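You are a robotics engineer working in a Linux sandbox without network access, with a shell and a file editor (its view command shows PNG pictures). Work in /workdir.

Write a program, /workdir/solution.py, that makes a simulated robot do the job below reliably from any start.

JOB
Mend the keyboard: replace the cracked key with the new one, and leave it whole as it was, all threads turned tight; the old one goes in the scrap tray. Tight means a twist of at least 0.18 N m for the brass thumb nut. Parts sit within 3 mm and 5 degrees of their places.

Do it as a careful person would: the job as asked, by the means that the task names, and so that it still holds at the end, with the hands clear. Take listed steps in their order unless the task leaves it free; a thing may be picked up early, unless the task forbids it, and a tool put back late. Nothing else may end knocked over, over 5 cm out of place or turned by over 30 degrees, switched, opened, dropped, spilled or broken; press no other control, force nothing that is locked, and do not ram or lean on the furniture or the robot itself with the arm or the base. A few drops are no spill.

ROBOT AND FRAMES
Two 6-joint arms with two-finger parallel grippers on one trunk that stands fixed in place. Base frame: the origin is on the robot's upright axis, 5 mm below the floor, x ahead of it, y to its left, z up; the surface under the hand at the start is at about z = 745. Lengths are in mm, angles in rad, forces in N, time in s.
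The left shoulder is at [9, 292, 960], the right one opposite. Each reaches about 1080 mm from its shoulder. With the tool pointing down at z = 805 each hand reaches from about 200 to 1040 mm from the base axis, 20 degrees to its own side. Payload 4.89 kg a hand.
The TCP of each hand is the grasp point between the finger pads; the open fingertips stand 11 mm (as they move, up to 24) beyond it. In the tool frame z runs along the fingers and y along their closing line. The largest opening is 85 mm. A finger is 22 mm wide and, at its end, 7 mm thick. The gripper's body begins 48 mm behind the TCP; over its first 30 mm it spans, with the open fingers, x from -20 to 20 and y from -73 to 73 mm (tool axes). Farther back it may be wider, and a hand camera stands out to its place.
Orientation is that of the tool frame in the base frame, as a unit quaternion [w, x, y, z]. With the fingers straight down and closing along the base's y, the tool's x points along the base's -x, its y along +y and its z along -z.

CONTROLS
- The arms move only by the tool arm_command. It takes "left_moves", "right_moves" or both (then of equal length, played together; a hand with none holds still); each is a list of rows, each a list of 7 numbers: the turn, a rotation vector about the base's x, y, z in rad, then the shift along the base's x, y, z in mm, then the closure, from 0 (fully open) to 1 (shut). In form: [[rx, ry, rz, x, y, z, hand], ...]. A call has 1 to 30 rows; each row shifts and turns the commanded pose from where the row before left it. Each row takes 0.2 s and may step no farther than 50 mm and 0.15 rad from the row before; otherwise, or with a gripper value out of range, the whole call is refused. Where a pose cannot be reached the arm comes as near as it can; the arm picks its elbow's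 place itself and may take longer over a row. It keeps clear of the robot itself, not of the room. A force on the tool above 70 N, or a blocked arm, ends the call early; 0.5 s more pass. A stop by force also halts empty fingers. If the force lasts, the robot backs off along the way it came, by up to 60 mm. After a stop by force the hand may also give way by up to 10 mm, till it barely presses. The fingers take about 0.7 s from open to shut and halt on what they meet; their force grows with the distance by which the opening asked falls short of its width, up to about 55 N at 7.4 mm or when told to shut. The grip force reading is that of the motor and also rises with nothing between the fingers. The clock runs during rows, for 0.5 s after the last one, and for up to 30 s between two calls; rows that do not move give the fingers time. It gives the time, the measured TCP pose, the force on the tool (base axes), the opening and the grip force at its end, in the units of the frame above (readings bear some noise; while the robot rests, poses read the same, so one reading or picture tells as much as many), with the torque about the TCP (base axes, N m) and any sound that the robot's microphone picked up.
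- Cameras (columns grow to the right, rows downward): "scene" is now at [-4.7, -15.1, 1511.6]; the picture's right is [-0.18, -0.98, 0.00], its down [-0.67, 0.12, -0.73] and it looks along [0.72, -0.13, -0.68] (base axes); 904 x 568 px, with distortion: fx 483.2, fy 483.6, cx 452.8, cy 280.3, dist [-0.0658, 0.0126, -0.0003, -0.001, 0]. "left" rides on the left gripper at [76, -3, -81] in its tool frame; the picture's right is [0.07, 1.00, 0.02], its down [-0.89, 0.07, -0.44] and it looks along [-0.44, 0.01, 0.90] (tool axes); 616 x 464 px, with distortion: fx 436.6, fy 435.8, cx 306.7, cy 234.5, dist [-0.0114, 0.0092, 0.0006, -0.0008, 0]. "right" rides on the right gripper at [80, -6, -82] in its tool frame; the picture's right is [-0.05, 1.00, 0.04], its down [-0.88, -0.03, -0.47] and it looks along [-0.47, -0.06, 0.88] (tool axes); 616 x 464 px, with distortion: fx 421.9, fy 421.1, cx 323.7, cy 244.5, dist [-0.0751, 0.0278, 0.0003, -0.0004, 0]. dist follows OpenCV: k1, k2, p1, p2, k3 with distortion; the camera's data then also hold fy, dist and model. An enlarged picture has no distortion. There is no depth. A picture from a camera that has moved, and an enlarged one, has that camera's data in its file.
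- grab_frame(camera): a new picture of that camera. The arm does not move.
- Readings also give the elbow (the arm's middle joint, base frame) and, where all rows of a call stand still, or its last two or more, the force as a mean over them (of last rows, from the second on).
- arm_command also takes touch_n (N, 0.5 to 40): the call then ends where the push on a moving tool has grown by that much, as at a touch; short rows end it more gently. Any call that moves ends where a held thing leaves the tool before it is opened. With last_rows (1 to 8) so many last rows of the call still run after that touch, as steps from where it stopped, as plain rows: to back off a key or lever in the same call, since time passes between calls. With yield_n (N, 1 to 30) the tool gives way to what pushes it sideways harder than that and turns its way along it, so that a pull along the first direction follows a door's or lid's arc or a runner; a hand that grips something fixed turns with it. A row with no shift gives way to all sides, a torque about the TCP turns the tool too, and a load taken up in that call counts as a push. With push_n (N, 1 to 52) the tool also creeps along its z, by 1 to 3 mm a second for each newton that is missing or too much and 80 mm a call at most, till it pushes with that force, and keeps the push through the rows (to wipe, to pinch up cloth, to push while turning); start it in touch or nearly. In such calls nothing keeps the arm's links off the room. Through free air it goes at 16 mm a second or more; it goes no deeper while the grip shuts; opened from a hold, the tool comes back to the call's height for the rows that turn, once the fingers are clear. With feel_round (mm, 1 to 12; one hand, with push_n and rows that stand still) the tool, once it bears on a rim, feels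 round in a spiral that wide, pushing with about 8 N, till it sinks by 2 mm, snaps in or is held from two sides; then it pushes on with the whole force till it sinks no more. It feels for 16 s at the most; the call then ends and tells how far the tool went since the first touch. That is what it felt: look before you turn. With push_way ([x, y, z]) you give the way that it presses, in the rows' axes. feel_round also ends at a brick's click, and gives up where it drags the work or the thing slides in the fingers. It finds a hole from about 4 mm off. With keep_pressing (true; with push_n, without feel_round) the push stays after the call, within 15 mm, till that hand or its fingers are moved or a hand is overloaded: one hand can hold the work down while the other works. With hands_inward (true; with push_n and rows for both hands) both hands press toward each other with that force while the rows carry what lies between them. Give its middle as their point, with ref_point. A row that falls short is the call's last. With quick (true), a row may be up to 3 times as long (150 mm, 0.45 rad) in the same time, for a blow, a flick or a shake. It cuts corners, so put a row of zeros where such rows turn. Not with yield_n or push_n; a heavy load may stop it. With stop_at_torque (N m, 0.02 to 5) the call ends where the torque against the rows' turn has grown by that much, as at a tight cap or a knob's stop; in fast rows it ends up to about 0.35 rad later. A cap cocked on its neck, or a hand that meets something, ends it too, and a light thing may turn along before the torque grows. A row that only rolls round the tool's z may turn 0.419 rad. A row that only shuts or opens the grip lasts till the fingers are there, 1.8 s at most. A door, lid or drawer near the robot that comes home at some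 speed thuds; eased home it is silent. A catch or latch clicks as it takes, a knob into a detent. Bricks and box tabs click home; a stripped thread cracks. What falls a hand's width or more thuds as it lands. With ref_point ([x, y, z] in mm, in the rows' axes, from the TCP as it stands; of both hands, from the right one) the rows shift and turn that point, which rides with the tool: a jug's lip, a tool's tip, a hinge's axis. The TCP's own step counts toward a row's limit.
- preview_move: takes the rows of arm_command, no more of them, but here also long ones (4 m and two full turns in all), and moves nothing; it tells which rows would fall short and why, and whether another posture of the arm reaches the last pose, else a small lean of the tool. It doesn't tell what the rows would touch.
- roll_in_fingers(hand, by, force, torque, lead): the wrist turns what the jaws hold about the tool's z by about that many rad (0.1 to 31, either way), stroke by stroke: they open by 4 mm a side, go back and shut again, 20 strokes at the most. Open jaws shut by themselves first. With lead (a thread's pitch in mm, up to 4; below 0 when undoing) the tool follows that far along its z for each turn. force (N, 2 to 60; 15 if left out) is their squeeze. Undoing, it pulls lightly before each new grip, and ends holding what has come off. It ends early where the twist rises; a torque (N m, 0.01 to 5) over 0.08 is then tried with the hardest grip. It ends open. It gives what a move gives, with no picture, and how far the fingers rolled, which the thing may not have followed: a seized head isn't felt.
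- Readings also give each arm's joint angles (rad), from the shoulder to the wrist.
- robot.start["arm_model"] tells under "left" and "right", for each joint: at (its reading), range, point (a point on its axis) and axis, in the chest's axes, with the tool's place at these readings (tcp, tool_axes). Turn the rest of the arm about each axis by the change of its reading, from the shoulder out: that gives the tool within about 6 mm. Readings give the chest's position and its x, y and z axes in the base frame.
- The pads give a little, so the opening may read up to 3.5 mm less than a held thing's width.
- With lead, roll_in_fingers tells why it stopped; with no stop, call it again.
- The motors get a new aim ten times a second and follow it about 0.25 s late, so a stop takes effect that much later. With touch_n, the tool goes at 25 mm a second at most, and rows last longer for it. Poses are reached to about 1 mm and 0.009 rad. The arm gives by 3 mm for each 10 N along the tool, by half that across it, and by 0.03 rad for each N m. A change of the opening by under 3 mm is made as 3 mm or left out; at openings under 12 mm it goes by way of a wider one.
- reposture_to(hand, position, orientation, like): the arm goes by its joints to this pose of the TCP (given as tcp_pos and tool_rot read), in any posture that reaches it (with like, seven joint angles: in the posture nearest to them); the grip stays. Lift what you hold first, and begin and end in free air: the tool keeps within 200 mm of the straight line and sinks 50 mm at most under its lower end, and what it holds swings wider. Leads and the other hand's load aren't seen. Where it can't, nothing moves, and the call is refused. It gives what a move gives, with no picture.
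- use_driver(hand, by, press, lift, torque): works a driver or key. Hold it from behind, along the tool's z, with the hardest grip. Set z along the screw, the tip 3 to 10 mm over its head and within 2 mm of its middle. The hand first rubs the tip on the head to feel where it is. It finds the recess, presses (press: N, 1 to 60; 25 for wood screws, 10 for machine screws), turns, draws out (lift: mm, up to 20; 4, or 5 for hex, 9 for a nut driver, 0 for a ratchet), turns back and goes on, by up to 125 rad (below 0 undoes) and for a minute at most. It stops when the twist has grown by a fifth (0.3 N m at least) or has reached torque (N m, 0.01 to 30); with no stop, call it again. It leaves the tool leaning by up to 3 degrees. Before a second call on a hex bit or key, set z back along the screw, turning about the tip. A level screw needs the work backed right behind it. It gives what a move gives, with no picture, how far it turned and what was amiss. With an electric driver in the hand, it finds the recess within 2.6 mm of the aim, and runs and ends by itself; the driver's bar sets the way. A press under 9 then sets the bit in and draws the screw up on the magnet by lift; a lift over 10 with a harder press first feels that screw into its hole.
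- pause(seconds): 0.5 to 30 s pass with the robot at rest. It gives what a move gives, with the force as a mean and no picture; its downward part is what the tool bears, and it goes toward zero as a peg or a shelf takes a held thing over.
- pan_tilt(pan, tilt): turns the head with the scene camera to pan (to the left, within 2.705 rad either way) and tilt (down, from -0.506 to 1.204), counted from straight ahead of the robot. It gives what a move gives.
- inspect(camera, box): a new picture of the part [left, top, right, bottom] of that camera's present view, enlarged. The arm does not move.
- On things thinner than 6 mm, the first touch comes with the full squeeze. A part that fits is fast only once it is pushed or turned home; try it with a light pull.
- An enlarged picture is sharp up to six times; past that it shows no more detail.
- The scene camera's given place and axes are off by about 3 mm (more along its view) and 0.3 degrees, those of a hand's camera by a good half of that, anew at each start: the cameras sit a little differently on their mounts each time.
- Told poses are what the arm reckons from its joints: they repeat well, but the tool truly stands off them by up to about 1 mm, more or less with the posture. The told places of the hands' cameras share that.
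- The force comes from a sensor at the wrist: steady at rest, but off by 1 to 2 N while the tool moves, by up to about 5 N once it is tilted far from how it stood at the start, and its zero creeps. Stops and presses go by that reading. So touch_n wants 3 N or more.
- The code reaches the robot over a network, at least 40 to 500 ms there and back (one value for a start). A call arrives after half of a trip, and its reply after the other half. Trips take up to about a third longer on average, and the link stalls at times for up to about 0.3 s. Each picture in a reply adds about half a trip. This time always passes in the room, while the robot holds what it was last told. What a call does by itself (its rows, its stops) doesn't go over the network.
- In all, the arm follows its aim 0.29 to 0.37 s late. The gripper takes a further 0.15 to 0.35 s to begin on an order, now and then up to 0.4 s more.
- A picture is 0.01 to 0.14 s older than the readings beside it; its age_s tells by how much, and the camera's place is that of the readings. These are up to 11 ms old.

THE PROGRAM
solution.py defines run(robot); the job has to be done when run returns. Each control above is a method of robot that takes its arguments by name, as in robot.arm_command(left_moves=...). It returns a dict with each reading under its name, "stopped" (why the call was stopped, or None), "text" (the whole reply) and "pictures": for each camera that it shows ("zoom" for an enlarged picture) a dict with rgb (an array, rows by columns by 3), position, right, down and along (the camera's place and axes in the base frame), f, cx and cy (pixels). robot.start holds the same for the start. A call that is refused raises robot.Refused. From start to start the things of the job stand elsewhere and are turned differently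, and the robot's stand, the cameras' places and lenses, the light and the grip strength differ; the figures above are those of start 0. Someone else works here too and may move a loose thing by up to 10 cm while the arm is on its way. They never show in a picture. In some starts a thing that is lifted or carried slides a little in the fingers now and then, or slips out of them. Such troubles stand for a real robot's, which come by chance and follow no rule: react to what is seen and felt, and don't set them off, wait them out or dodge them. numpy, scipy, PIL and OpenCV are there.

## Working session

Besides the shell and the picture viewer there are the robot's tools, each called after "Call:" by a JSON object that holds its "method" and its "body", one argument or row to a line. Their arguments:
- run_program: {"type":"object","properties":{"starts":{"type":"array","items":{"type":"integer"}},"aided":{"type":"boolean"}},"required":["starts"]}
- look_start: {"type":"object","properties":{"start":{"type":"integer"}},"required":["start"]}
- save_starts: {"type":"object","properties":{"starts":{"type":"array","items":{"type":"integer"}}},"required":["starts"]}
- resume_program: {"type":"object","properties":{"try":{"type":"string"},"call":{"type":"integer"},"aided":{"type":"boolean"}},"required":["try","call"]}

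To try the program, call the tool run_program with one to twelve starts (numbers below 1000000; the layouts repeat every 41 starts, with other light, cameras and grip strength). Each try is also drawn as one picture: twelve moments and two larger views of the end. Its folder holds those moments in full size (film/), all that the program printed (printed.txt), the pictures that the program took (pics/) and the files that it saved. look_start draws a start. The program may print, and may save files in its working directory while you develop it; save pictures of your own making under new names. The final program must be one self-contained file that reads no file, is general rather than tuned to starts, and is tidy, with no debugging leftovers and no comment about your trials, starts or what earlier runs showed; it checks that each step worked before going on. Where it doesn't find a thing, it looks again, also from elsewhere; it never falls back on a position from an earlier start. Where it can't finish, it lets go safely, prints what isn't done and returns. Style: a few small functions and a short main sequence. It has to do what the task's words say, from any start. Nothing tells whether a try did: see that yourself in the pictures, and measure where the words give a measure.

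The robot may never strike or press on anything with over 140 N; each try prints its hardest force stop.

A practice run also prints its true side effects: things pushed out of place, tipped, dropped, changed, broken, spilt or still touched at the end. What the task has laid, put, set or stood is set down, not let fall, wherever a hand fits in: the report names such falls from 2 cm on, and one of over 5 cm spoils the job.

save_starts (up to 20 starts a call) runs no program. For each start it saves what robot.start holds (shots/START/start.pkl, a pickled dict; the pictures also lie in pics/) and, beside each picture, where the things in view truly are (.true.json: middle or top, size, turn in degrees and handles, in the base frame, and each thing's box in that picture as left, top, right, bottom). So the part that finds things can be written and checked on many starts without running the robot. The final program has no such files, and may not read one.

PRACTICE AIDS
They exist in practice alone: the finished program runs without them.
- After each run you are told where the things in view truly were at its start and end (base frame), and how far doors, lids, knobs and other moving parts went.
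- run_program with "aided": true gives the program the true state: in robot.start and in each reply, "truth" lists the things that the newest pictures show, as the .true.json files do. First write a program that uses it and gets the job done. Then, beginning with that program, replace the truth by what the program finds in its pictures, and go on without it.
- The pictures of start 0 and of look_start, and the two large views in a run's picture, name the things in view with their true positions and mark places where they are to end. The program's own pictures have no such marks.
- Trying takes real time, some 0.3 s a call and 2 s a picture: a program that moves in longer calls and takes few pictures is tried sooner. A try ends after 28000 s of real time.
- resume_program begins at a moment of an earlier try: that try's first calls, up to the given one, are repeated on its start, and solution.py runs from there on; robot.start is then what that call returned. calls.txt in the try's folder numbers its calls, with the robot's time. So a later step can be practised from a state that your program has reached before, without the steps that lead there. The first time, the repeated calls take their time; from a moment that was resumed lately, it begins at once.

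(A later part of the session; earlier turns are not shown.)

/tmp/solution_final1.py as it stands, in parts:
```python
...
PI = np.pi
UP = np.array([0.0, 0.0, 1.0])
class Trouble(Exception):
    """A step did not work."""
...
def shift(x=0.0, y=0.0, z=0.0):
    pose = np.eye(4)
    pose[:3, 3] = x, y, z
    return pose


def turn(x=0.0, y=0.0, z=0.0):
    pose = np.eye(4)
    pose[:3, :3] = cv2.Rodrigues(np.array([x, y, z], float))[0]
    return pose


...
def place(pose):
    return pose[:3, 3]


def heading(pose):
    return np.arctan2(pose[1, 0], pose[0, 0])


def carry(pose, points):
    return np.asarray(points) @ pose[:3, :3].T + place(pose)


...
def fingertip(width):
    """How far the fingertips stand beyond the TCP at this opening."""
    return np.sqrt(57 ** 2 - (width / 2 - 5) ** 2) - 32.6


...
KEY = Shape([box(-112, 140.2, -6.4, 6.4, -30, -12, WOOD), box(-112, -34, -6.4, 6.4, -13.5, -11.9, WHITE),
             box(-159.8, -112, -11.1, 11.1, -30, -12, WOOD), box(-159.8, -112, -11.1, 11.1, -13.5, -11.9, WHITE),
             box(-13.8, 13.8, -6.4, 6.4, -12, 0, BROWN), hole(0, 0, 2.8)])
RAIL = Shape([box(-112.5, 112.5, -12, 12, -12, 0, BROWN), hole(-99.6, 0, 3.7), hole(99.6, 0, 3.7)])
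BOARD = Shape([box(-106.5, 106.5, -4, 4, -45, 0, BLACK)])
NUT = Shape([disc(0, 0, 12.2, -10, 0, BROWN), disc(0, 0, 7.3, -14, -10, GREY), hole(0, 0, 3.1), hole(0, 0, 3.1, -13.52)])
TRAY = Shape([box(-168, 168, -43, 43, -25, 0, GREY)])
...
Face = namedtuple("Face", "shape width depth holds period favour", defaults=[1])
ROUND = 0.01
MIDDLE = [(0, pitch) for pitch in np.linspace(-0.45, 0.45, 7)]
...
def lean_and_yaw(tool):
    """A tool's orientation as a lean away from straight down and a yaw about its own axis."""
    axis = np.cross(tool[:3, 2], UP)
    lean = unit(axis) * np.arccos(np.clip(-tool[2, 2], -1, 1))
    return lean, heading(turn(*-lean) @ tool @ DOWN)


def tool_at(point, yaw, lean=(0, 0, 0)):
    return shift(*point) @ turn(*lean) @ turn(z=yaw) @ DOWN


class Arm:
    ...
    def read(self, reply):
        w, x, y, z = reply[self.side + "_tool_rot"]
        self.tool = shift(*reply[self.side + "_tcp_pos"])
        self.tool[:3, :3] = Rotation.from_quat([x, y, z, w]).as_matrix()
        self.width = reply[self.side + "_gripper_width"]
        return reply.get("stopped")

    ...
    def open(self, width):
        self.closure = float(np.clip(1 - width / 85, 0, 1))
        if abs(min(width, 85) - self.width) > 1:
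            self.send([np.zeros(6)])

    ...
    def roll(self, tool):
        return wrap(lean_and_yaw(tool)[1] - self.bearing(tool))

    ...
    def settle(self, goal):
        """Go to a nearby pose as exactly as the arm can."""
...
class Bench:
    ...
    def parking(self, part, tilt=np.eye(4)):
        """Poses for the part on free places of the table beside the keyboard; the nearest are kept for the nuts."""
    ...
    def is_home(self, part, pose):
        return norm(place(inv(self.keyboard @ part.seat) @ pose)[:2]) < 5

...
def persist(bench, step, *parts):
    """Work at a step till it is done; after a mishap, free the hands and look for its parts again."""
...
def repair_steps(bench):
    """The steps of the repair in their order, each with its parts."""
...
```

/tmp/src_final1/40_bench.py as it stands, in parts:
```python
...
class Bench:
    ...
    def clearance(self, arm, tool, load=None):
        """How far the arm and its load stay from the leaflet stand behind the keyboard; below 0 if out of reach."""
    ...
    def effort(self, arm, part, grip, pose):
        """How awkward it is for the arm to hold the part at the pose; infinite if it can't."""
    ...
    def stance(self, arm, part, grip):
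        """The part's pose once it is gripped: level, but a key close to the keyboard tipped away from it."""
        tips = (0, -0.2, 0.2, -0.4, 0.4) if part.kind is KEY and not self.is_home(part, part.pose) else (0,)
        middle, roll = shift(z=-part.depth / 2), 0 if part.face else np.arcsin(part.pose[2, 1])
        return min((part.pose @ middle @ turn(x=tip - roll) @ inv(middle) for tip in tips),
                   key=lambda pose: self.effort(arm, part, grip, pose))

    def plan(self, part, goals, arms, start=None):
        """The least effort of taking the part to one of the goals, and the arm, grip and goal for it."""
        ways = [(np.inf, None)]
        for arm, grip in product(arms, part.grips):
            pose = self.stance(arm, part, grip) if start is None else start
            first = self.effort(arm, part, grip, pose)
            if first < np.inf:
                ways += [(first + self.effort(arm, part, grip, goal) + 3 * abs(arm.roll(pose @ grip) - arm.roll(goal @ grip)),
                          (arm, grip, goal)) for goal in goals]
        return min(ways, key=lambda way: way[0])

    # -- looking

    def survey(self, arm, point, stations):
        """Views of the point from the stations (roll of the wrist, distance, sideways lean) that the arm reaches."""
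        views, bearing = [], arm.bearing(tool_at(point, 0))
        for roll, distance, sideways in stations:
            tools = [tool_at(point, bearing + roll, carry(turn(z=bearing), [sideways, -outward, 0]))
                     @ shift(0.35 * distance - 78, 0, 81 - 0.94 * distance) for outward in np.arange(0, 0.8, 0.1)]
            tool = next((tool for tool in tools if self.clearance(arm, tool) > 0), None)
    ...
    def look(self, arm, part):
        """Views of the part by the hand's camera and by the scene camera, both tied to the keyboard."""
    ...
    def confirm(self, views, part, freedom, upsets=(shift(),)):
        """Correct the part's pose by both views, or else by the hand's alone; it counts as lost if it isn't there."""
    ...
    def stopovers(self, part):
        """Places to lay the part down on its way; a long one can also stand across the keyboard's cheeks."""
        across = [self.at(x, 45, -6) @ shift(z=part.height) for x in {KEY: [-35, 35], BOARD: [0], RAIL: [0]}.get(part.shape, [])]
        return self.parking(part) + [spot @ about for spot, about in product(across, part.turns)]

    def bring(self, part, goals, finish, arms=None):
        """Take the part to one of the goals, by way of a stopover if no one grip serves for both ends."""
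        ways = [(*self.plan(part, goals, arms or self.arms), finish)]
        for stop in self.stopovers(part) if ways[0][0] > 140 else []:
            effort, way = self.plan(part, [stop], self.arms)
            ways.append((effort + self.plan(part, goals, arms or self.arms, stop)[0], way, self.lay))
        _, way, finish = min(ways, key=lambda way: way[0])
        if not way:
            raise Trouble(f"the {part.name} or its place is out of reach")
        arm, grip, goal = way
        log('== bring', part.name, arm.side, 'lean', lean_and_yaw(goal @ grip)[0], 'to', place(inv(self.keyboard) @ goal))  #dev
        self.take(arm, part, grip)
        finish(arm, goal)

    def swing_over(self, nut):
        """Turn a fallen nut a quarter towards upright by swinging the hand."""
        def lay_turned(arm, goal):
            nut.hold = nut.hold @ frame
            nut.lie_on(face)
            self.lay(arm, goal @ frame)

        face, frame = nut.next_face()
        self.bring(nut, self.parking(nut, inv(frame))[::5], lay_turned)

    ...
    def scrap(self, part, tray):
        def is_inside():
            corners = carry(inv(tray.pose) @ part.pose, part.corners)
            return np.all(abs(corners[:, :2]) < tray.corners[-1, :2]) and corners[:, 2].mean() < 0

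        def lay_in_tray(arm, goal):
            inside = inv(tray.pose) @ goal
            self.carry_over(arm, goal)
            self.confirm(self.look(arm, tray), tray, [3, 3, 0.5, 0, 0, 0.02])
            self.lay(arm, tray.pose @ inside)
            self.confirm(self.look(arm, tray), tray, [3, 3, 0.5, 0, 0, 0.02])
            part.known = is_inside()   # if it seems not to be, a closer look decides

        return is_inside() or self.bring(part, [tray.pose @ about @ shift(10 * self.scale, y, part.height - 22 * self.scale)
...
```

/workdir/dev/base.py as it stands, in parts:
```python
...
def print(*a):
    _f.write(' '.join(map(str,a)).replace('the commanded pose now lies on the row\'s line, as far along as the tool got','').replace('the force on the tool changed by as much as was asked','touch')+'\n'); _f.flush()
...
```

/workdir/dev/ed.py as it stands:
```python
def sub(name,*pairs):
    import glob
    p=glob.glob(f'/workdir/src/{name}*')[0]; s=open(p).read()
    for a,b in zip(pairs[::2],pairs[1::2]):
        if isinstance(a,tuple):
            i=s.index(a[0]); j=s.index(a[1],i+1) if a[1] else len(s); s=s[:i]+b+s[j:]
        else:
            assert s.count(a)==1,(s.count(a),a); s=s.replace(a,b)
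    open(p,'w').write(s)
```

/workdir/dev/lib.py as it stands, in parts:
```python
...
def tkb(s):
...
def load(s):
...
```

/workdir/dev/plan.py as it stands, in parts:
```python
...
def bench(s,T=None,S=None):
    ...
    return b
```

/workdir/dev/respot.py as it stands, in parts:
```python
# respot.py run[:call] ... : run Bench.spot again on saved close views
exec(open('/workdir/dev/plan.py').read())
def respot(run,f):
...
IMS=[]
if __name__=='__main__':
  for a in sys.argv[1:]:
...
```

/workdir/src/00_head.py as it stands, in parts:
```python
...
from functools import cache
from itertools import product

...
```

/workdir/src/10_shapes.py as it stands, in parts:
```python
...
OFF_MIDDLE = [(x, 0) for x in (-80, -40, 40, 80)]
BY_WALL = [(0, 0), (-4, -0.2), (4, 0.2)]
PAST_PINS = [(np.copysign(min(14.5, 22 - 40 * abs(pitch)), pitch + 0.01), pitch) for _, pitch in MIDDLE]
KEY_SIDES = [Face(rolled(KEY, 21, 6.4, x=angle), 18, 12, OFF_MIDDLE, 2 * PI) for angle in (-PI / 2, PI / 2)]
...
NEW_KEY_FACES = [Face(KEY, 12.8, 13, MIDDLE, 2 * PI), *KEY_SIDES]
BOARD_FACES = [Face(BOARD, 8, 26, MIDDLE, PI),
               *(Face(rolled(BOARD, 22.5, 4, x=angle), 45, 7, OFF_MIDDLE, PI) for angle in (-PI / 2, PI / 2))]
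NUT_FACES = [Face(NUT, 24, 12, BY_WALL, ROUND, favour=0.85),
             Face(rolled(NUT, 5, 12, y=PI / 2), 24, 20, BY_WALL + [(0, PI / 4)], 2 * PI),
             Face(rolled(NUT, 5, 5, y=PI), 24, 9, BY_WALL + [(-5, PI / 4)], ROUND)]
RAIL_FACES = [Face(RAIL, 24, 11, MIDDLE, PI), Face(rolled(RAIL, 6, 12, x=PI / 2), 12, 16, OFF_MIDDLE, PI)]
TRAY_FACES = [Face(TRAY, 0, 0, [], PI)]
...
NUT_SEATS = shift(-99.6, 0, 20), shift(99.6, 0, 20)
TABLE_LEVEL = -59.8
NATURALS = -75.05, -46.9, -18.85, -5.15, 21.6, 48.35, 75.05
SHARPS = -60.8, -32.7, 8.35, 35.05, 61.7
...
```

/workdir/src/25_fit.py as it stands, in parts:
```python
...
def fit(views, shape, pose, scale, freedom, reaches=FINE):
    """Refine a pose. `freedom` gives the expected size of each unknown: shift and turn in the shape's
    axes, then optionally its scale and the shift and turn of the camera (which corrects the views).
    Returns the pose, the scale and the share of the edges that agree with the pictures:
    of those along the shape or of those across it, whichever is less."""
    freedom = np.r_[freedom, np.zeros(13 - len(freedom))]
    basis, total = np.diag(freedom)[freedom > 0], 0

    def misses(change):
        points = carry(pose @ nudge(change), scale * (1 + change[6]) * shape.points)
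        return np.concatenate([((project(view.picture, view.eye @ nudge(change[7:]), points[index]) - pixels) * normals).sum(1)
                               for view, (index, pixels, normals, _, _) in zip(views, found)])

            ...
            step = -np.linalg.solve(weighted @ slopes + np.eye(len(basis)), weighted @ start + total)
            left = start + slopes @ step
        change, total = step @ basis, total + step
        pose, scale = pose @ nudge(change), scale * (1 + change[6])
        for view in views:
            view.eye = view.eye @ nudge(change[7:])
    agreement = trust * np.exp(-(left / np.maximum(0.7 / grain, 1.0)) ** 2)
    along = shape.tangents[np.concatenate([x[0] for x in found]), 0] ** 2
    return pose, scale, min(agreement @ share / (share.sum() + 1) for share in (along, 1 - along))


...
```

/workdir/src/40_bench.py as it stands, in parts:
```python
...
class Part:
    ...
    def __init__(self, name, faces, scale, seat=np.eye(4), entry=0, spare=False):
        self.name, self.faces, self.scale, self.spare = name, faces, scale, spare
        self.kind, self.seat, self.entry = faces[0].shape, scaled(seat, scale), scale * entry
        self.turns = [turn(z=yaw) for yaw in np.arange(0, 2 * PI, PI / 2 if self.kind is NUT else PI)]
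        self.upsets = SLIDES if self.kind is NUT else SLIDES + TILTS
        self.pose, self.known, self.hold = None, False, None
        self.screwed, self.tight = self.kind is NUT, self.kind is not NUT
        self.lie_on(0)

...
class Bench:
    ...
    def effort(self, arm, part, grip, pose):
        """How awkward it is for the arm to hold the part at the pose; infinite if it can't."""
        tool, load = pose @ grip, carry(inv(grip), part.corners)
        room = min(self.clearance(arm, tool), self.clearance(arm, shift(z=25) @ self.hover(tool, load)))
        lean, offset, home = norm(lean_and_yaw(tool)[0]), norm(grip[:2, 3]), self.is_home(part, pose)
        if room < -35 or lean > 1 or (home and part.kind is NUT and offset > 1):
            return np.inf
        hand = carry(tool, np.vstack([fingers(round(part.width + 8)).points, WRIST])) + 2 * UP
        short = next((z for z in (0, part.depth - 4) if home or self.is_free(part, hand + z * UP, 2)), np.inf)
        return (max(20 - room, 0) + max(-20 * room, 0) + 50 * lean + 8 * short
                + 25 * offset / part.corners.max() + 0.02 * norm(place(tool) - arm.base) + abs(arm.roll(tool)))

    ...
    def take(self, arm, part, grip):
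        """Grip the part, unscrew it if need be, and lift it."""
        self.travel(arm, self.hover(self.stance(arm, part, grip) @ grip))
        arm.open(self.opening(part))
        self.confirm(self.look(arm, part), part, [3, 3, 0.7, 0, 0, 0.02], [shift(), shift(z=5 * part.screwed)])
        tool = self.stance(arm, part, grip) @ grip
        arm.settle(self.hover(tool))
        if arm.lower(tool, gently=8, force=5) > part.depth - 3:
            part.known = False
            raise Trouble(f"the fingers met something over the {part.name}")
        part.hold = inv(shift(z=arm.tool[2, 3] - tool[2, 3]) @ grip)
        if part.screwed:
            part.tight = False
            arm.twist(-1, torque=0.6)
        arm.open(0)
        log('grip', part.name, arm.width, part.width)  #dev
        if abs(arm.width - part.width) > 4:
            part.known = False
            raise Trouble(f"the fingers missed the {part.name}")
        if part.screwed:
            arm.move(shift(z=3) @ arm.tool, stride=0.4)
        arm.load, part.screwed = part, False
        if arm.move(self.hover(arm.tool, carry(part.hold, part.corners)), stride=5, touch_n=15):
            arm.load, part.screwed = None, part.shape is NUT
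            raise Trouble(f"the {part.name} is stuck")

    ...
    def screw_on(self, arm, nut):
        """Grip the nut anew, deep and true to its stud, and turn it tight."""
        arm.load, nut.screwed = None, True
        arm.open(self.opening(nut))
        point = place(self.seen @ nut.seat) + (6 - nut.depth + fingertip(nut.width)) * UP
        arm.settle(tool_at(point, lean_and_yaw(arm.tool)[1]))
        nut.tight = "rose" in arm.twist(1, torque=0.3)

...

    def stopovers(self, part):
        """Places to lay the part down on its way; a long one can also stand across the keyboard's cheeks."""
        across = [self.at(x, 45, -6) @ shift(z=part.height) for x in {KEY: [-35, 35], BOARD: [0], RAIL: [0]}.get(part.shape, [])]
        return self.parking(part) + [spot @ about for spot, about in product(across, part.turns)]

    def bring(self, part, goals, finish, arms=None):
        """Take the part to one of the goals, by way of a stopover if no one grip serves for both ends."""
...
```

```bash
cd /workdir && cat > /tmp/e.py <<'E'
exec(open('/workdir/dev/ed.py').read())
sub('10',
'BY_WALL = [(0, 0), (-4, -0.2), (4, 0.2)]\n',
'''FAR_OFF = [(way * x, way * pitch) for way, (x, pitch) in product((-1, 1), [(25, 0.45), (40, 0.6), (70, 0.7)])]
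BY_WALL = [(0, 0), (-4, -0.2), (4, 0.2)]
ASLANT = [(0, pitch) for pitch in (-0.3, -0.15, 0.15, 0.3)]
''',
'Face(BOARD, 8, 26, MIDDLE, PI)','Face(BOARD, 8, 26, MIDDLE + FAR_OFF, PI)',
'Face(RAIL, 24, 11, MIDDLE, PI)','Face(RAIL, 24, 11, MIDDLE + FAR_OFF, PI)',
'Face(NUT, 24, 12, BY_WALL, ROUND','Face(NUT, 24, 12, BY_WALL + ASLANT, ROUND')
sub('40',
'''        return (max(20 - room, 0) + max(-20 * room, 0) + 50 * lean + 8 * short
''','''        slant = lean * (20 if home and part.kind is NUT else 1) + 6 * max(-tool[2, 0] - 0.45, 0)
        return (max(20 - room, 0) + max(-20 * room, 0) + 50 * slant + 8 * short
''',
'self.pose, self.known, self.hold = None, False, None','self.pose, self.known, self.grip, self.hold = None, False, None, None',
'part.hold = inv(shift(z=arm.tool[2, 3] - tool[2, 3]) @ grip)','part.grip, part.hold = grip, inv(shift(z=arm.tool[2, 3] - tool[2, 3]) @ grip)',
'''        point = place(self.seen @ nut.seat) + (6 - nut.depth + fingertip(nut.width)) * UP
        arm.settle(tool_at(point, lean_and_yaw(arm.tool)[1]))
''','''        arm.settle(self.seen @ inv(self.keyboard) @ nut.pose @ shift(z=6) @ nut.grip)
''')
E
python3 /tmp/e.py; python3 - <<'E'
import pickle
TR=pickle.load(open('/workdir/dev/trays.pkl','rb')); print(type(TR),len(TR),TR[0])
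E
cat dev/vis.py | sed -n 1,60p | grep -n "def true_frame" -A14
```

```text
<class 'dict'> 20 [array([[ 9.95285366e-01,  9.69898974e-02,  0.00000000e+00,
         8.71412243e+02],
       [-9.69898974e-02,  9.95285366e-01,  0.00000000e+00,
         6.59349746e+01],
       [ 0.00000000e+00,  0.00000000e+00,  1.00000000e+00,
         7.71121878e+02],
       [ 0.00000000e+00,  0.00000000e+00,  0.00000000e+00,
         1.00000000e+00]]), array([[-9.94165570e-01, -1.07864816e-01,  0.00000000e+00,
         8.05951651e+02],
       [ 1.07864816e-01, -9.94165570e-01,  0.00000000e+00,
        -1.18112983e+02],
       [ 0.00000000e+00,  0.00000000e+00,  1.00000000e+00,
         7.82762014e+02],
       [ 0.00000000e+00,  0.00000000e+00,  0.00000000e+00,
         1.00000000e+00]])]
28:def true_frame(s):
29-    d=truth(s)
30-    nom={'c piano key':(-70.3,-75.45),'e piano key':(-23.45,-75.45),'f piano key':(0,-75.45),'g piano key':(23.45,-75.45),'a piano key':(46.85,-75.45),'b piano key':(70.3,-75.45),'key stop rail':(0,0),'name board':(0,-93.6),
31-     'c sharp piano key':(-60.8,-49.8),'d sharp piano key':(-32.65,-49.8),'f sharp piano key':(8.35,-49.8),'g sharp piano key':(35.05,-49.8),'a sharp piano key':(61.7,-49.8)}
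32-    y=np.radians(d['key stop rail']['yaw']); o=np.array(d['key stop rail']['centre'])
33-    A=[];B=[]
34-    for k,t in d.items():
35-        if 'nut' in k: A.append(99.6*np.sign((t['centre']-o)@[np.cos(y),np.sin(y),0])+0j)
36-        elif k in nom: A.append(complex(*nom[k]))
37-        else: continue
38-        B.append(complex(*t['centre'][:2]))
39-    m,c=np.polyfit(A,B,1)
40-    sc=d['c piano key']['size'][1]/300
41-    z=np.mean([d['c piano key']['centre'][2]+15*sc,d['c piano key']['foot_top_z'][0]+30*sc,d['c piano key']['foot_top_z'][1],o[2],*(np.array(d['key stop rail']['foot_top_z'])+[6*sc,-6*sc]),d['name board']['foot_top_z'][1]-39*sc])
42-    return np.array([c.real,c.imag,z]),np.angle(m),sc
```

```bash
cd /workdir && sed -n '/def bring/,/def swing_over/p' src/40_bench.py; cat > /tmp/e.py <<'E'
exec(open('/workdir/dev/ed.py').read())
sub('40',
('    def plan(self','    # -- looking'),
'''    def plan(self, part, goals, arms):
        """The easiest arm, grip and pose for taking the part to a goal, or first to a stopover if no grip serves for both ends."""
        def rate(poses):
            return np.transpose([(self.effort(arm, part, grip, pose), arm.roll(pose @ grip)) for (arm, grip), pose in zip(holds, poses)])

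        def legs(a, ends):
            return [a[0] + b[0] + 3 * abs(a[1] - b[1]) for b in ends]

        holds = list(product(arms, part.grips))
        start, ends = rate(self.stance(arm, part, grip) for arm, grip in holds), [rate(repeat(goal)) for goal in goals]
        efforts = legs(start, ends)
        stops = self.stopovers(part) if np.min(efforts, initial=np.inf) > 140 else []
        for stop in map(rate, map(repeat, stops)):
            efforts.append(legs(start, [stop])[0] + np.min(legs(stop, ends), initial=np.inf))
        if np.all(np.isinf(efforts)):
            raise Trouble(f"the {part.name} or its place is out of reach")
        pose, hold = divmod(np.argmin(efforts), len(holds))
        return *holds[hold], (goals + stops)[pose]

''',
('    def bring(self','    def swing_over'),
'''    def bring(self, part, goals, finish, arms=None):
        """Take the part to one of the goals and finish there, or lay it down on the way."""
        arm, grip, pose = self.plan(part, goals, arms or self.arms)
        log('== bring', part.name, arm.side, 'lean', lean_and_yaw(pose @ grip)[0], 'at', place(grip), 'to', place(inv(self.keyboard) @ pose))  #dev
        self.take(arm, part, grip)
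        if any(pose is goal for goal in goals):
            finish(arm, pose)
        else:
            self.lay(arm, pose)

''')
sub('00','from itertools import product','from itertools import product, repeat')
E
python3 /tmp/e.py
cat > dev/dry.py <<'E'
exec(open('/workdir/dev/plan.py').read())
from multiprocessing import Pool
TR=pickle.load(open('/workdir/dev/trays.pkl','rb'))
def dry(a):
    s,D,S,o=a; t0=time.process_time()
    b=bench(s,D,S); b.seen=b.keyboard; out=[]
    To,So=tkb(o)
    def rel(P): Q=inv(To)@P; Q[:3,3]*=b.scale/So; return D@Q
    def locate(p):
        if not p.known: p.pose,p.known=rel(TR[o][p.shape is KEY]),True
    def take(arm,part,grip):
        arm.load=part; part.hold=inv(grip); st=b.stance(arm,part,grip)
        lean=norm(lean_and_yaw(grip)[0])
        out.append('%s%s%s%d%s'%(part.name[0:3],arm.side[0].upper(),'(%.2f%s)'%(lean,'v'*int(grip[2,0]<-.45)) if lean>.5 or lean>.01 and part.kind is NUT else '',b.clearance(arm,st@grip),'~'*int(abs(st[2,1])>.1)))
    def lay(arm,goal):
        p=arm.load; p.pose=goal; p.tight=True; arm.load=None; out[-1]+='/%d'%b.clearance(arm,goal@inv(p.hold))
    b.locate,b.take,b.lay,b.mount=locate,take,lay,lay
    b.find_keyboard=b.calibrate=b.let_go=b.carry_over=b.confirm=b.look=lambda *a:True
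    try:
        for st in repair_steps(b): persist(b,*st)
        r=''
    except Trouble as t: r='!!!! '+str(t)
    return ' '.join(map(str,(s,o,place(b.at(0,-72,0)).round()[:2],'%d'%np.degrees(heading(D)),' '.join(out),r,'%ds'%(time.process_time()-t0))))
def at(x,y,deg,S=1.03): return shift(x,y,800)@turn(z=np.radians(deg))@shift(0,72*S),S
if __name__=='__main__':
    cases=eval(sys.argv[1])
    with Pool(4) as p:
        for r in p.imap(dry,cases): print(r,flush=True)
E
nproc; export OMP_NUM_THREADS=1 OPENBLAS_NUM_THREADS=1; time python3 dev/dry.py "[(s,*tkb(s),s%20) for s in (27,31,34,19,16,15,23,7,0,2)]"
```

```text
    def bring(self, part, goals, finish, arms=None):
        """Take the part to one of the goals, by way of a stopover if no one grip serves for both ends."""
        ways = [(*self.plan(part, goals, arms or self.arms), finish)]
        for stop in self.stopovers(part) if ways[0][0] > 140 else []:
            effort, way = self.plan(part, [stop], self.arms)
            ways.append((effort + self.plan(part, goals, arms or self.arms, stop)[0], way, self.lay))
        _, way, finish = min(ways, key=lambda way: way[0])
        if not way:
            raise Trouble(f"the {part.name} or its place is out of reach")
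        arm, grip, goal = way
        log('== bring', part.name, arm.side, 'lean', lean_and_yaw(goal @ grip)[0], 'to', place(inv(self.keyboard) @ goal))  #dev
        self.take(arm, part, grip)
        finish(arm, goal)

    def swing_over(self, nut):
2
27 7 [837.  84.] -90 namL186/235 thuL102/228 !!!! the thumb nut or its place is out of reach 78s
31 11 [899.   1.] 95 namL(0.60)19/29 namR35/54 thuR41/1 !!!! the thumb nut or its place is out of reach 58s
34 14 [ 873. -182.] 82 namR25/52 thuR69/25 thuR59/37 stoR55/50 craR56/63 craL28/38 newL25~/28 newR60/55 stoR50/55 thuR25/69 thuR37/59 namR52/25  12s
19 19 [ 867. -118.] 91 namR27/33 thuR55/24 thuR47/22 stoR43/28 craR44/46 craL41/57 newR16/26 stoR28/43 thuR24/55 thuR22/47 namR33/27  10s
16 16 [ 865. -151.] 81 namR23/56 thuR69/35 thuR55/43 stoR65/57 craR61/62 craL20/49 newL21~/35 newR63/55 stoR57/65 thuR35/69 thuR43/55 namR56/23  12s
15 15 [794.  17.] 98 namR31/51 thuR68/20 thuR59/30 stoR50/47 craL30/49 newL49/24 stoR47/50 thuR20/68 thuR30/59 namR51/31  10s
23 3 [738.  46.] -79 namL184/232 thuL101/224 thuL101/176 stoL96/176 craR137/107 newR109/149 stoL176/96 thuL224/101 thuL176/101 namL232/184  13s
7 7 [ 703. -184.] -124 namL184/233 thuR101/225 thuR101/177 stoR97/177 craR137/115 newR70/150 stoR177/97 thuR225/101 thuR177/101 namL233/184  12s
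0 0 [ 829. -282.] 81 namR47/38 thuR62/28 thuR67/44 stoR64/35 craR56/59 craL12/49 newR52/50 stoR35/64 thuR28/62 thuR44/67 namR38/47  12s
2 2 [505.  85.] -79 namL198/143 thuL105/190 thuL105/135 stoL99/81 craR147/128 newL130/159 stoL81/99 thuL190/105 thuL135/105 namL143/198  12s
real	2m8.430s
user	3m55.038s
sys	0m0.117s
```

```bash
cd /workdir && cat > /tmp/e.py <<'E'
exec(open('/workdir/dev/ed.py').read())
sub('40',
('    def stopovers(self','    def bring('),
'''    def stopovers(self, part):
        """Places to lay the part down on its way, on the table or on the keyboard's cheeks."""
        perches = [self.at(x, y, -6) @ shift(z=part.height) for x, y in PERCHES.get(part.shape, [])]
        return self.parking(part) + [spot @ about for spot, about in product(perches, part.turns)]

''')
sub('10','TABLE_LEVEL = -59.8\n','''PERCHES = {KEY: [(-35, 45), (35, 45)], BOARD: [(0, 45), (0, -200)], RAIL: [(0, 45), (0, -200)],
           NUT: list(product((-98, 98), (-200, -45, 45)))}
TABLE_LEVEL = -59.8
''')
E
python3 /tmp/e.py; sed -i 's/Pool(4)/Pool(2)/; s/^    try:$/    global persist\n    def persist(b,step,*parts):\n        for _ in range(5):\n            for p in parts: b.locate(p)\n            if step(*parts): return\n        raise Trouble("loop")\n    try:/' dev/dry.py
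export OMP_NUM_THREADS=1 OPENBLAS_NUM_THREADS=1; time python3 dev/dry.py "[(s,*tkb(s),s%20) for s in (27,31)]+[(27,*at(x,y,-90),3) for x in (840,880) for y in (-200,-100,0,100,200)]+[(27,*at(x,y,90),3) for x in (860,900,930) for y in (-200,-100,0,100,200)]"
```

```text
27 7 [837.  84.] -90 namL186/235 thuL102/228 !!!! the thumb nut or its place is out of reach 13s
31 11 [899.   1.] 95 namL(0.60)19/29 namR35/54 thuR41/1 thuL56/21 thuR14/0 stoR22/44 craR12/32 craL49/26 newL20/40 newR35/1 stoR44/22 thuR1/41 thuR0/14 thuL21/56 namR54/35 namL(0.60)29/19  24s
27 3 [ 840. -200.] -90 namR193/244 !!!! the thumb nut or its place is out of reach 11s
27 3 [ 840. -100.] -90 namL193/245 !!!! the thumb nut or its place is out of reach 11s
27 3 [840.   0.] -90 namL193/244 !!!! the thumb nut or its place is out of reach 10s
27 3 [840. 100.] -90 namL193/244 thuL103/237 !!!! the thumb nut or its place is out of reach 13s
27 3 [840. 200.] -90 namL193/244 thuL103/237 !!!! the thumb nut or its place is out of reach 13s
27 3 [ 880. -200.] -90 namR193/245 !!!! the thumb nut or its place is out of reach 9s
27 3 [ 880. -100.] -90 namL193/244 !!!! the thumb nut or its place is out of reach 9s
27 3 [880.   0.] -90 namL193/245 !!!! the thumb nut or its place is out of reach 9s
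27 3 [880. 100.] -90 namL193/244 !!!! the thumb nut or its place is out of reach 9s
27 3 [880. 200.] -90 namL193/244 !!!! the thumb nut or its place is out of reach 9s
27 3 [ 860. -200.] 90 namR38/30 thuR50/23 thuR55/29 stoR54/25 craR58/52 craL25/62 newR25/51 stoR25/54 thuR23/50 thuR29/55 namR30/38  9s
27 3 [ 860. -100.] 90 namR29/49 thuR64/33 thuR52/18 stoR45/48 craR47/50 craL42/42 newR10~/44 stoR48/45 thuR33/64 thuR18/52 namR49/29  10s
27 3 [860.   0.] 90 namR13/63 thuR55/27 thuR18/29 stoR44/65 craL18/52 newL21/5 stoR65/44 thuR27/55 thuR29/18 namR63/13  9s
27 3 [860. 100.] 90 namR(0.60)7/62 thuR53/20 thuL64/21 thuR21/22 stoR13/70 craL38/29 newL36/26 stoR70/13 thuR20/53 thuR22/21 thuL21/64 namR(0.60)62/7  22s
27 3 [860. 200.] 90 namL49/0 thuL55/18 thuL50/7 stoR14/101 craL47/27 newL30/44 stoR101/14 thuL18/55 thuL7/50 namL0/49  10s
27 3 [ 900. -200.] 90 namR18/26 thuR44/13 thuR43/10 stoR44/31 craR41/48 craL14~/62 newR2~/32 stoR31/44 thuR13/44 thuR10/43 namR26/18  8s
27 3 [ 900. -100.] 90 namR17/63 thuR54/19 thuR31/11 stoR33/48 craR26/43 craL27/34 newL31~/30 newR44/25 stoR48/33 thuR19/54 thuR11/31 namR63/17  10s
27 3 [900.   0.] 90 namR(0.70)7/68 thuR43/16 thuL43/21 thuR12/13 stoR23/51 craR15/44 craL50/44 newL26/47 newR40/10 stoR51/23 thuR16/43 thuR13/12 thuL21/43 namR(0.70)68/7  24s
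27 3 [900. 100.] 90 namL17/27 namR24/63 thuR33/20 thuL54/21 thuR21/8 stoR2/50 craL16/23 newL13/10 stoR50/2 thuR20/33 thuR8/21 thuL21/54 namR63/24 namL27/17  23s
27 3 [900. 200.] 90 namL18/49 namR2/63 thuL42/1 thuL44/21 thuR(0.15)14/47 stoR(0.60)24/138 craL27/16 newL19/26 stoR(0.60)138/24 thuL1/42 thuR(0.15)47/14 thuL21/44 namR63/2 namL49/18  25s
27 3 [ 930. -200.] 90 namR5/59 thuR40/4 thuR31/21 thuR(0.15)36/8 stoR34/29 craR24/42 craL2~/59 newR-12~/21 stoR29/34 thuR4/40 thuR(0.15)8/36 thuR21/31 namR59/5  17s
27 3 [ 930. -100.] 90 namR(0.70)-7/54 thuR45/6 !!!! the thumb nut or its place is out of reach 10s
27 3 [930.   0.] 90  !!!! the name board or its place is out of reach 3s
27 3 [930. 100.] 90 namL(0.70)-7/7 namR13/63 !!!! the thumb nut or its place is out of reach 10s
27 3 [930. 200.] 90 namL5/25 namR(0.60)14/120 thuL31/21 thuR(0.15)3/24 thuL40/21 thuR(0.15)0/22 stoR(0.70)16/127 craL7/7 newL8/11 stoR(0.70)127/16 thuR(0.15)24/3 thuL21/31 thuR(0.15)22/0 thuL21/40 namR(0.60)120/14 namL25/5  34s
real	3m24.479s
user	6m16.935s
sys	0m0.158s
```

```bash
cd /workdir && cat > /tmp/e.py <<'E'
exec(open('/workdir/dev/ed.py').read())
sub('40',
'''        lean, offset, home = norm(lean_and_yaw(tool)[0]), norm(grip[:2, 3]), self.is_home(part, pose)
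''','''        lean, home = norm(lean_and_yaw(tool)[0]), self.is_home(part, pose)
        offset = norm(carry(grip, fingertip(part.width) * UP)[:2])
''')
E
python3 /tmp/e.py
export OMP_NUM_THREADS=1 OPENBLAS_NUM_THREADS=1; time python3 dev/dry.py "[(s,*tkb(s),s%20) for s in (27,31)]+[(27,*at(x,y,-90),3) for x in (840,880) for y in (-200,-100,0,100,200)]+[(27,*at(x,y,90),3) for x in (930,) for y in (-100,0,100,)]"
```

```text
27 7 [837.  84.] -90 namL186/235 thuL102/228 thuL(0.30)114/191 stoL97/179 craR173/149 newR82/163 stoL179/97 thuL228/102 thuL(0.30)191/114 namL235/186  21s
31 11 [899.   1.] 95 namL(0.60)19/29 namR35/54 thuR41/1 thuL56/21 thuR14/0 stoR22/44 craR12/32 craL49/26 newL20/40 newR35/1 stoR44/22 thuR1/41 thuR0/14 thuL21/56 namR54/35 namL(0.60)29/19  25s
27 3 [ 840. -200.] -90 namR193/244 thuR(0.15)110/243 thuR103/185 stoR98/185 craR143/111 newR112/155 stoR185/98 thuR(0.15)243/110 thuR185/103 namR244/193  20s
27 3 [ 840. -100.] -90 namL193/245 thuL(0.30)116/249 thuR103/185 stoR(0.60)97/184 craR143/111 newR112/155 stoR(0.60)184/97 thuL(0.30)249/116 thuR185/103 namL245/193  20s
27 3 [840.   0.] -90 namL193/244 thuL(0.15)110/243 thuR(0.15)110/290 thuL284/185 stoL98/184 craR176/144 newR118/162 stoL184/98 thuL(0.15)243/110 thuL185/284 thuR(0.15)290/110 namL244/193  38s
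27 3 [840. 100.] -90 namL193/244 thuL103/237 thuL(0.30)116/197 stoL98/185 craR177/145 newL120~/162 stoL185/98 thuL237/103 thuL(0.30)197/116 namL244/193  20s
27 3 [840. 200.] -90 namL193/244 thuL103/237 thuL(0.15)110/191 stoL98/184 craL177/145 newL113~/155 stoL184/98 thuL237/103 thuL(0.15)191/110 namL244/193  20s
27 3 [ 880. -200.] -90 namR193/245 thuR(0.30)116/249 thuR(0.15)110/191 stoR98/184 craR143/111 newR112/155 stoR184/98 thuR(0.30)249/116 thuR(0.15)191/110 namR245/193  25s
27 3 [ 880. -100.] -90 namL193/244 !!!! the thumb nut or its place is out of reach 9s
27 3 [880.   0.] -90 namL193/245 thuL(0.30)116/249 thuR(0.30)116/296 thuL284/185 !!!! the stop rail or its place is out of reach 21s
27 3 [880. 100.] -90 namL193/244 thuL(0.15)110/243 !!!! the thumb nut or its place is out of reach 16s
27 3 [880. 200.] -90 namL193/244 thuL(0.15)110/243 thuL(0.30)116/197 stoL98/184 craL143/140 craL141/164 newL114~/155 stoL184/98 thuL(0.15)243/110 thuL(0.30)197/116 namL244/193  27s
27 3 [ 930. -100.] 90 namR(0.70)-7/54 thuR45/6 thuR(0.15)21/7 stoR23/54 craR7/40 craL22/53 newL25~/15 newR31/10 stoR54/23 thuR6/45 thuR(0.15)7/21 namR(0.70)54/-7  18s
27 3 [930.   0.] 90  !!!! the name board or its place is out of reach 3s
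27 3 [930. 100.] 90 namL(0.70)-7/7 namR13/63 thuR(0.15)19/31 thuL45/21 thuR(0.15)25/17 stoR(0.60)1/74 craL1/23 newL17/38 newL33/-5 stoR(0.60)74/1 thuR(0.15)31/19 thuR(0.15)17/25 thuL21/45 namR63/13 namL(0.70)7/-7  28s
real	2m53.991s
user	5m17.483s
sys	0m0.119s
```

```bash
cd /workdir && sed -n '/def scrap/,$p' src/40_bench.py; cat > /tmp/e.py <<'E'
exec(open('/workdir/dev/ed.py').read())
sub('25',
'''whichever is less."""''','''whichever is less (the tray's ends may be out of view)."""''',
'''    return pose, scale, min(agreement @ share / (share.sum() + 1) for share in (along, 1 - along))
''','''    shares = [share for share in (along, 1 - along) if shape is not TRAY or share.sum() > 3]
    return pose, scale, min(agreement @ share / (share.sum() + 1) for share in shares)
''')
sub('40',
'''            self.lay(arm, tray.pose @ inside)
            self.confirm(self.look(arm, tray), tray, [3, 3, 0.5, 0, 0, 0.02])
            part.known = is_inside()   # if it seems not to be, a closer look decides
''','''            tray.known = False         # it gets a closer look once the hand is empty,
            self.lay(arm, tray.pose @ inside)
            part.known = is_inside()   # and so does the key if it seems to have missed
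''')
E
python3 /tmp/e.py; ./build.sh
```

```text
    def scrap(self, part, tray):
        def is_inside():
            corners = carry(inv(tray.pose) @ part.pose, part.corners)
            return np.all(abs(corners[:, :2]) < tray.corners[-1, :2]) and corners[:, 2].mean() < 0

        def lay_in_tray(arm, goal):
            inside = inv(tray.pose) @ goal
            self.carry_over(arm, goal)
            self.confirm(self.look(arm, tray), tray, [3, 3, 0.5, 0, 0, 0.02])
            self.lay(arm, tray.pose @ inside)
            self.confirm(self.look(arm, tray), tray, [3, 3, 0.5, 0, 0, 0.02])
            part.known = is_inside()   # if it seems not to be, a closer look decides

        return is_inside() or self.bring(part, [tray.pose @ about @ shift(10 * self.scale, y, part.height - 22 * self.scale)
                                                for about, y in product(part.turns, (-8, 8))], lay_in_tray)


1173 solution.py
```

Call:
{"method": "run_program", "body": {
  "starts": [27,31,34],
  "aided": true
}}

```text
start 27: the program ran to its end; ended at 1443 s after 276 calls; force stops 1, the hardest at 118 N; side effects: none; picture: runs/039_start27/film.png
truly, at the start (base frame, mm): c piano key middle [834.0, 152.0, 776.0], turned -90.0 degrees; c sharp piano key middle [859.0, 143.0, 776.0], turned -90.0 degrees; new key middle [807.0, -93.0, 757.0], turned -102.0 degrees; d sharp piano key middle [859.0, 115.0, 776.0], turned -90.0 degrees; e piano key middle [834.0, 106.0, 776.0], turned -90.0 degrees; f piano key middle [833.0, 84.0, 776.0], turned -90.0 degrees; f sharp piano key middle [858.0, 75.0, 776.0], turned -90.0 degrees; g piano key middle [833.0, 61.0, 776.0], turned -90.0 degrees; g sharp piano key middle [858.0, 49.0, 776.0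], turned -90.0 degrees; a piano key middle [833.0, 38.0, 776.0], turned -90.0 degrees; a sharp piano key middle [858.0, 23.0, 776.0], turned -90.0 degrees; b piano key middle [833.0, 15.0, 776.0], turned -90.0 degrees; key stop rail middle [907.0, 83.0, 790.0], turned -90.0 degrees; name board middle [816.0, 84.0, 806.0], turned -90.0 degrees; brass thumb nut middle [908.0, 180.0, 803.0], turned -90.0 degrees; brass thumb nut middle [906.0, -14.0, 803.0], turned -90.0 degrees
truly, at the end (base frame, mm): c piano key middle [834.0, 152.0, 776.0], turned -90.0 degrees; c sharp piano key middle [859.0, 143.0, 776.0], turned -90.0 degrees; new key middle [807.0, -93.0, 757.0], turned -102.0 degrees; d sharp piano key middle [859.0, 115.0, 776.0], turned -90.0 degrees; e piano key middle [834.0, 106.0, 776.0], turned -90.0 degrees; f piano key middle [833.0, 84.0, 776.0], turned -90.0 degrees; f sharp piano key middle [858.0, 75.0, 776.0], turned -90.0 degrees; g piano key middle [833.0, 61.0, 776.0], turned -90.0 degrees; g sharp piano key middle [858.0, 49.0, 776.0], turned -90.0 degrees; a piano key middle [833.0, 38.0, 776.0], turned -90.0 degrees; a sharp piano key middle [858.0, 23.0, 776.0], turned -90.0 degrees; b piano key middle [833.0, 15.0, 776.0], turned -90.0 degrees; key stop rail middle [907.0, 83.0, 790.0], turned -90.0 degrees; name board middle [740.0, 423.0, 754.0], turned -91.0 degrees; brass thumb nut middle [736.0, 260.0, 739.0], turned 90.0 degrees; brass thumb nut middle [906.0, -14.0, 808.0], turned -60.0 degrees
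Stopped: the fingers missed the thumb nut. Not done: take off the thumb nut, take off the stop rail, scrap the cracked key, put on the new key, put on the stop rail, put on the thumb nut, put on the thumb nut, put on the name board

start 31: the program ran to its end; ended at 1650 s after 352 calls; force stops 0; side effects: none; picture: runs/039_start31/film.png
truly, at the start (base frame, mm): c piano key middle [910.0, -72.0, 795.0], turned 96.0 degrees; c sharp piano key middle [882.0, -65.0, 795.0], turned 96.0 degrees; new key middle [828.0, 150.0, 765.0], turned -83.0 degrees; d sharp piano key middle [879.0, -36.0, 795.0], turned 96.0 degrees; e piano key middle [905.0, -23.0, 795.0], turned 96.0 degrees; f piano key middle [903.0, 1.0, 795.0], turned 96.0 degrees; f sharp piano key middle [875.0, 8.0, 795.0], turned 96.0 degrees; g piano key middle [900.0, 26.0, 795.0], turned 96.0 degrees; g sharp piano key middle [872.0, 36.0, 795.0], turned 96.0 degrees; a piano key middle [898.0, 51.0, 795.0], turned 96.0 degrees; a sharp piano key middle [869.0, 64.0, 795.0], turned 96.0 degrees; b piano key middle [895.0, 75.0, 795.0], turned 96.0 degrees; key stop rail middle [823.0, -6.0, 811.0], turned 96.0 degrees; name board middle [922.0, 3.0, 828.0], turned 96.0 degrees; brass thumb nut middle [834.0, -111.0, 824.0], turned 96.0 degrees; brass thumb nut middle [813.0, 98.0, 824.0], turned 96.0 degrees
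truly, at the end (base frame, mm): c piano key middle [910.0, -72.0, 795.0], turned 95.0 degrees; c sharp piano key middle [882.0, -65.0, 795.0], turned 96.0 degrees; new key middle [907.0, -48.0, 795.0], turned 95.0 degrees; d sharp piano key middle [879.0, -36.0, 795.0], turned 96.0 degrees; e piano key middle [905.0, -23.0, 795.0], turned 96.0 degrees; f piano key middle [903.0, 1.0, 795.0], turned 96.0 degrees; f sharp piano key middle [875.0, 8.0, 795.0], turned 96.0 degrees; g piano key middle [900.0, 26.0, 795.0], turned 96.0 degrees; g sharp piano key middle [872.0, 36.0, 795.0], turned 96.0 degrees; a piano key middle [898.0, 51.0, 795.0], turned 96.0 degrees; a sharp piano key middle [869.0, 64.0, 795.0], turned 96.0 degrees; b piano key middle [895.0, 75.0, 795.0], turned 96.0 degrees; key stop rail middle [823.0, -6.0, 811.0], turned 96.0 degrees; name board middle [922.0, 3.0, 828.0], turned 95.0 degrees; brass thumb nut middle [834.0, -111.0, 824.0], turned 128.0 degrees; brass thumb nut middle [813.0, 98.0, 824.0], turned -32.0 degrees
The keyboard is mended.

start 34: the program ran to its end; ended at 1471 s after 309 calls; force stops 0; side effects: none; picture: runs/039_start34/film.png
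truly, at the start (base frame, mm): c piano key middle [866.0, -257.0, 786.0], turned 82.0 degrees; c sharp piano key middle [841.0, -244.0, 786.0], turned 82.0 degrees; new key middle [881.0, 17.0, 767.0], turned -74.0 degrees; d sharp piano key middle [845.0, -214.0, 786.0], turned 82.0 degrees; e piano key middle [873.0, -208.0, 786.0], turned 82.0 degrees; f piano key middle [876.0, -183.0, 786.0], turned 82.0 degrees; f sharp piano key middle [850.0, -170.0, 786.0], turned 82.0 degrees; g piano key middle [880.0, -158.0, 786.0], turned 82.0 degrees; g sharp piano key middle [854.0, -142.0, 786.0], turned 82.0 degrees; a piano key middle [883.0, -133.0, 786.0], turned 82.0 degrees; a sharp piano key middle [858.0, -114.0, 786.0], turned 82.0 degrees; b piano key middle [886.0, -109.0, 786.0], turned 82.0 degrees; key stop rail middle [796.0, -172.0, 802.0], turned 82.0 degrees; name board middle [896.0, -185.0, 819.0], turned 82.0 degrees; brass thumb nut middle [782.0, -278.0, 815.0], turned 82.0 degrees; brass thumb nut middle [810.0, -67.0, 815.0], turned 82.0 degrees
truly, at the end (base frame, mm): c piano key middle [866.0, -257.0, 786.0], turned 82.0 degrees; c sharp piano key middle [840.0, -244.0, 786.0], turned 82.0 degrees; new key middle [869.0, -232.0, 786.0], turned 83.0 degrees; d sharp piano key middle [845.0, -214.0, 786.0], turned 82.0 degrees; e piano key middle [873.0, -208.0, 786.0], turned 82.0 degrees; f piano key middle [876.0, -183.0, 786.0], turned 82.0 degrees; f sharp piano key middle [850.0, -170.0, 786.0], turned 82.0 degrees; g piano key middle [880.0, -158.0, 786.0], turned 82.0 degrees; g sharp piano key middle [854.0, -142.0, 786.0], turned 82.0 degrees; a piano key middle [883.0, -133.0, 786.0], turned 82.0 degrees; a sharp piano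 key middle [858.0, -114.0, 786.0], turned 82.0 degrees; b piano key middle [886.0, -109.0, 786.0], turned 82.0 degrees; key stop rail middle [797.0, -172.0, 802.0], turned 82.0 degrees; name board middle [896.0, -185.0, 819.0], turned 83.0 degrees; brass thumb nut middle [782.0, -278.0, 815.0], turned 74.0 degrees; brass thumb nut middle [810.0, -67.0, 815.0], turned 67.0 degrees
The keyboard is mended.
```

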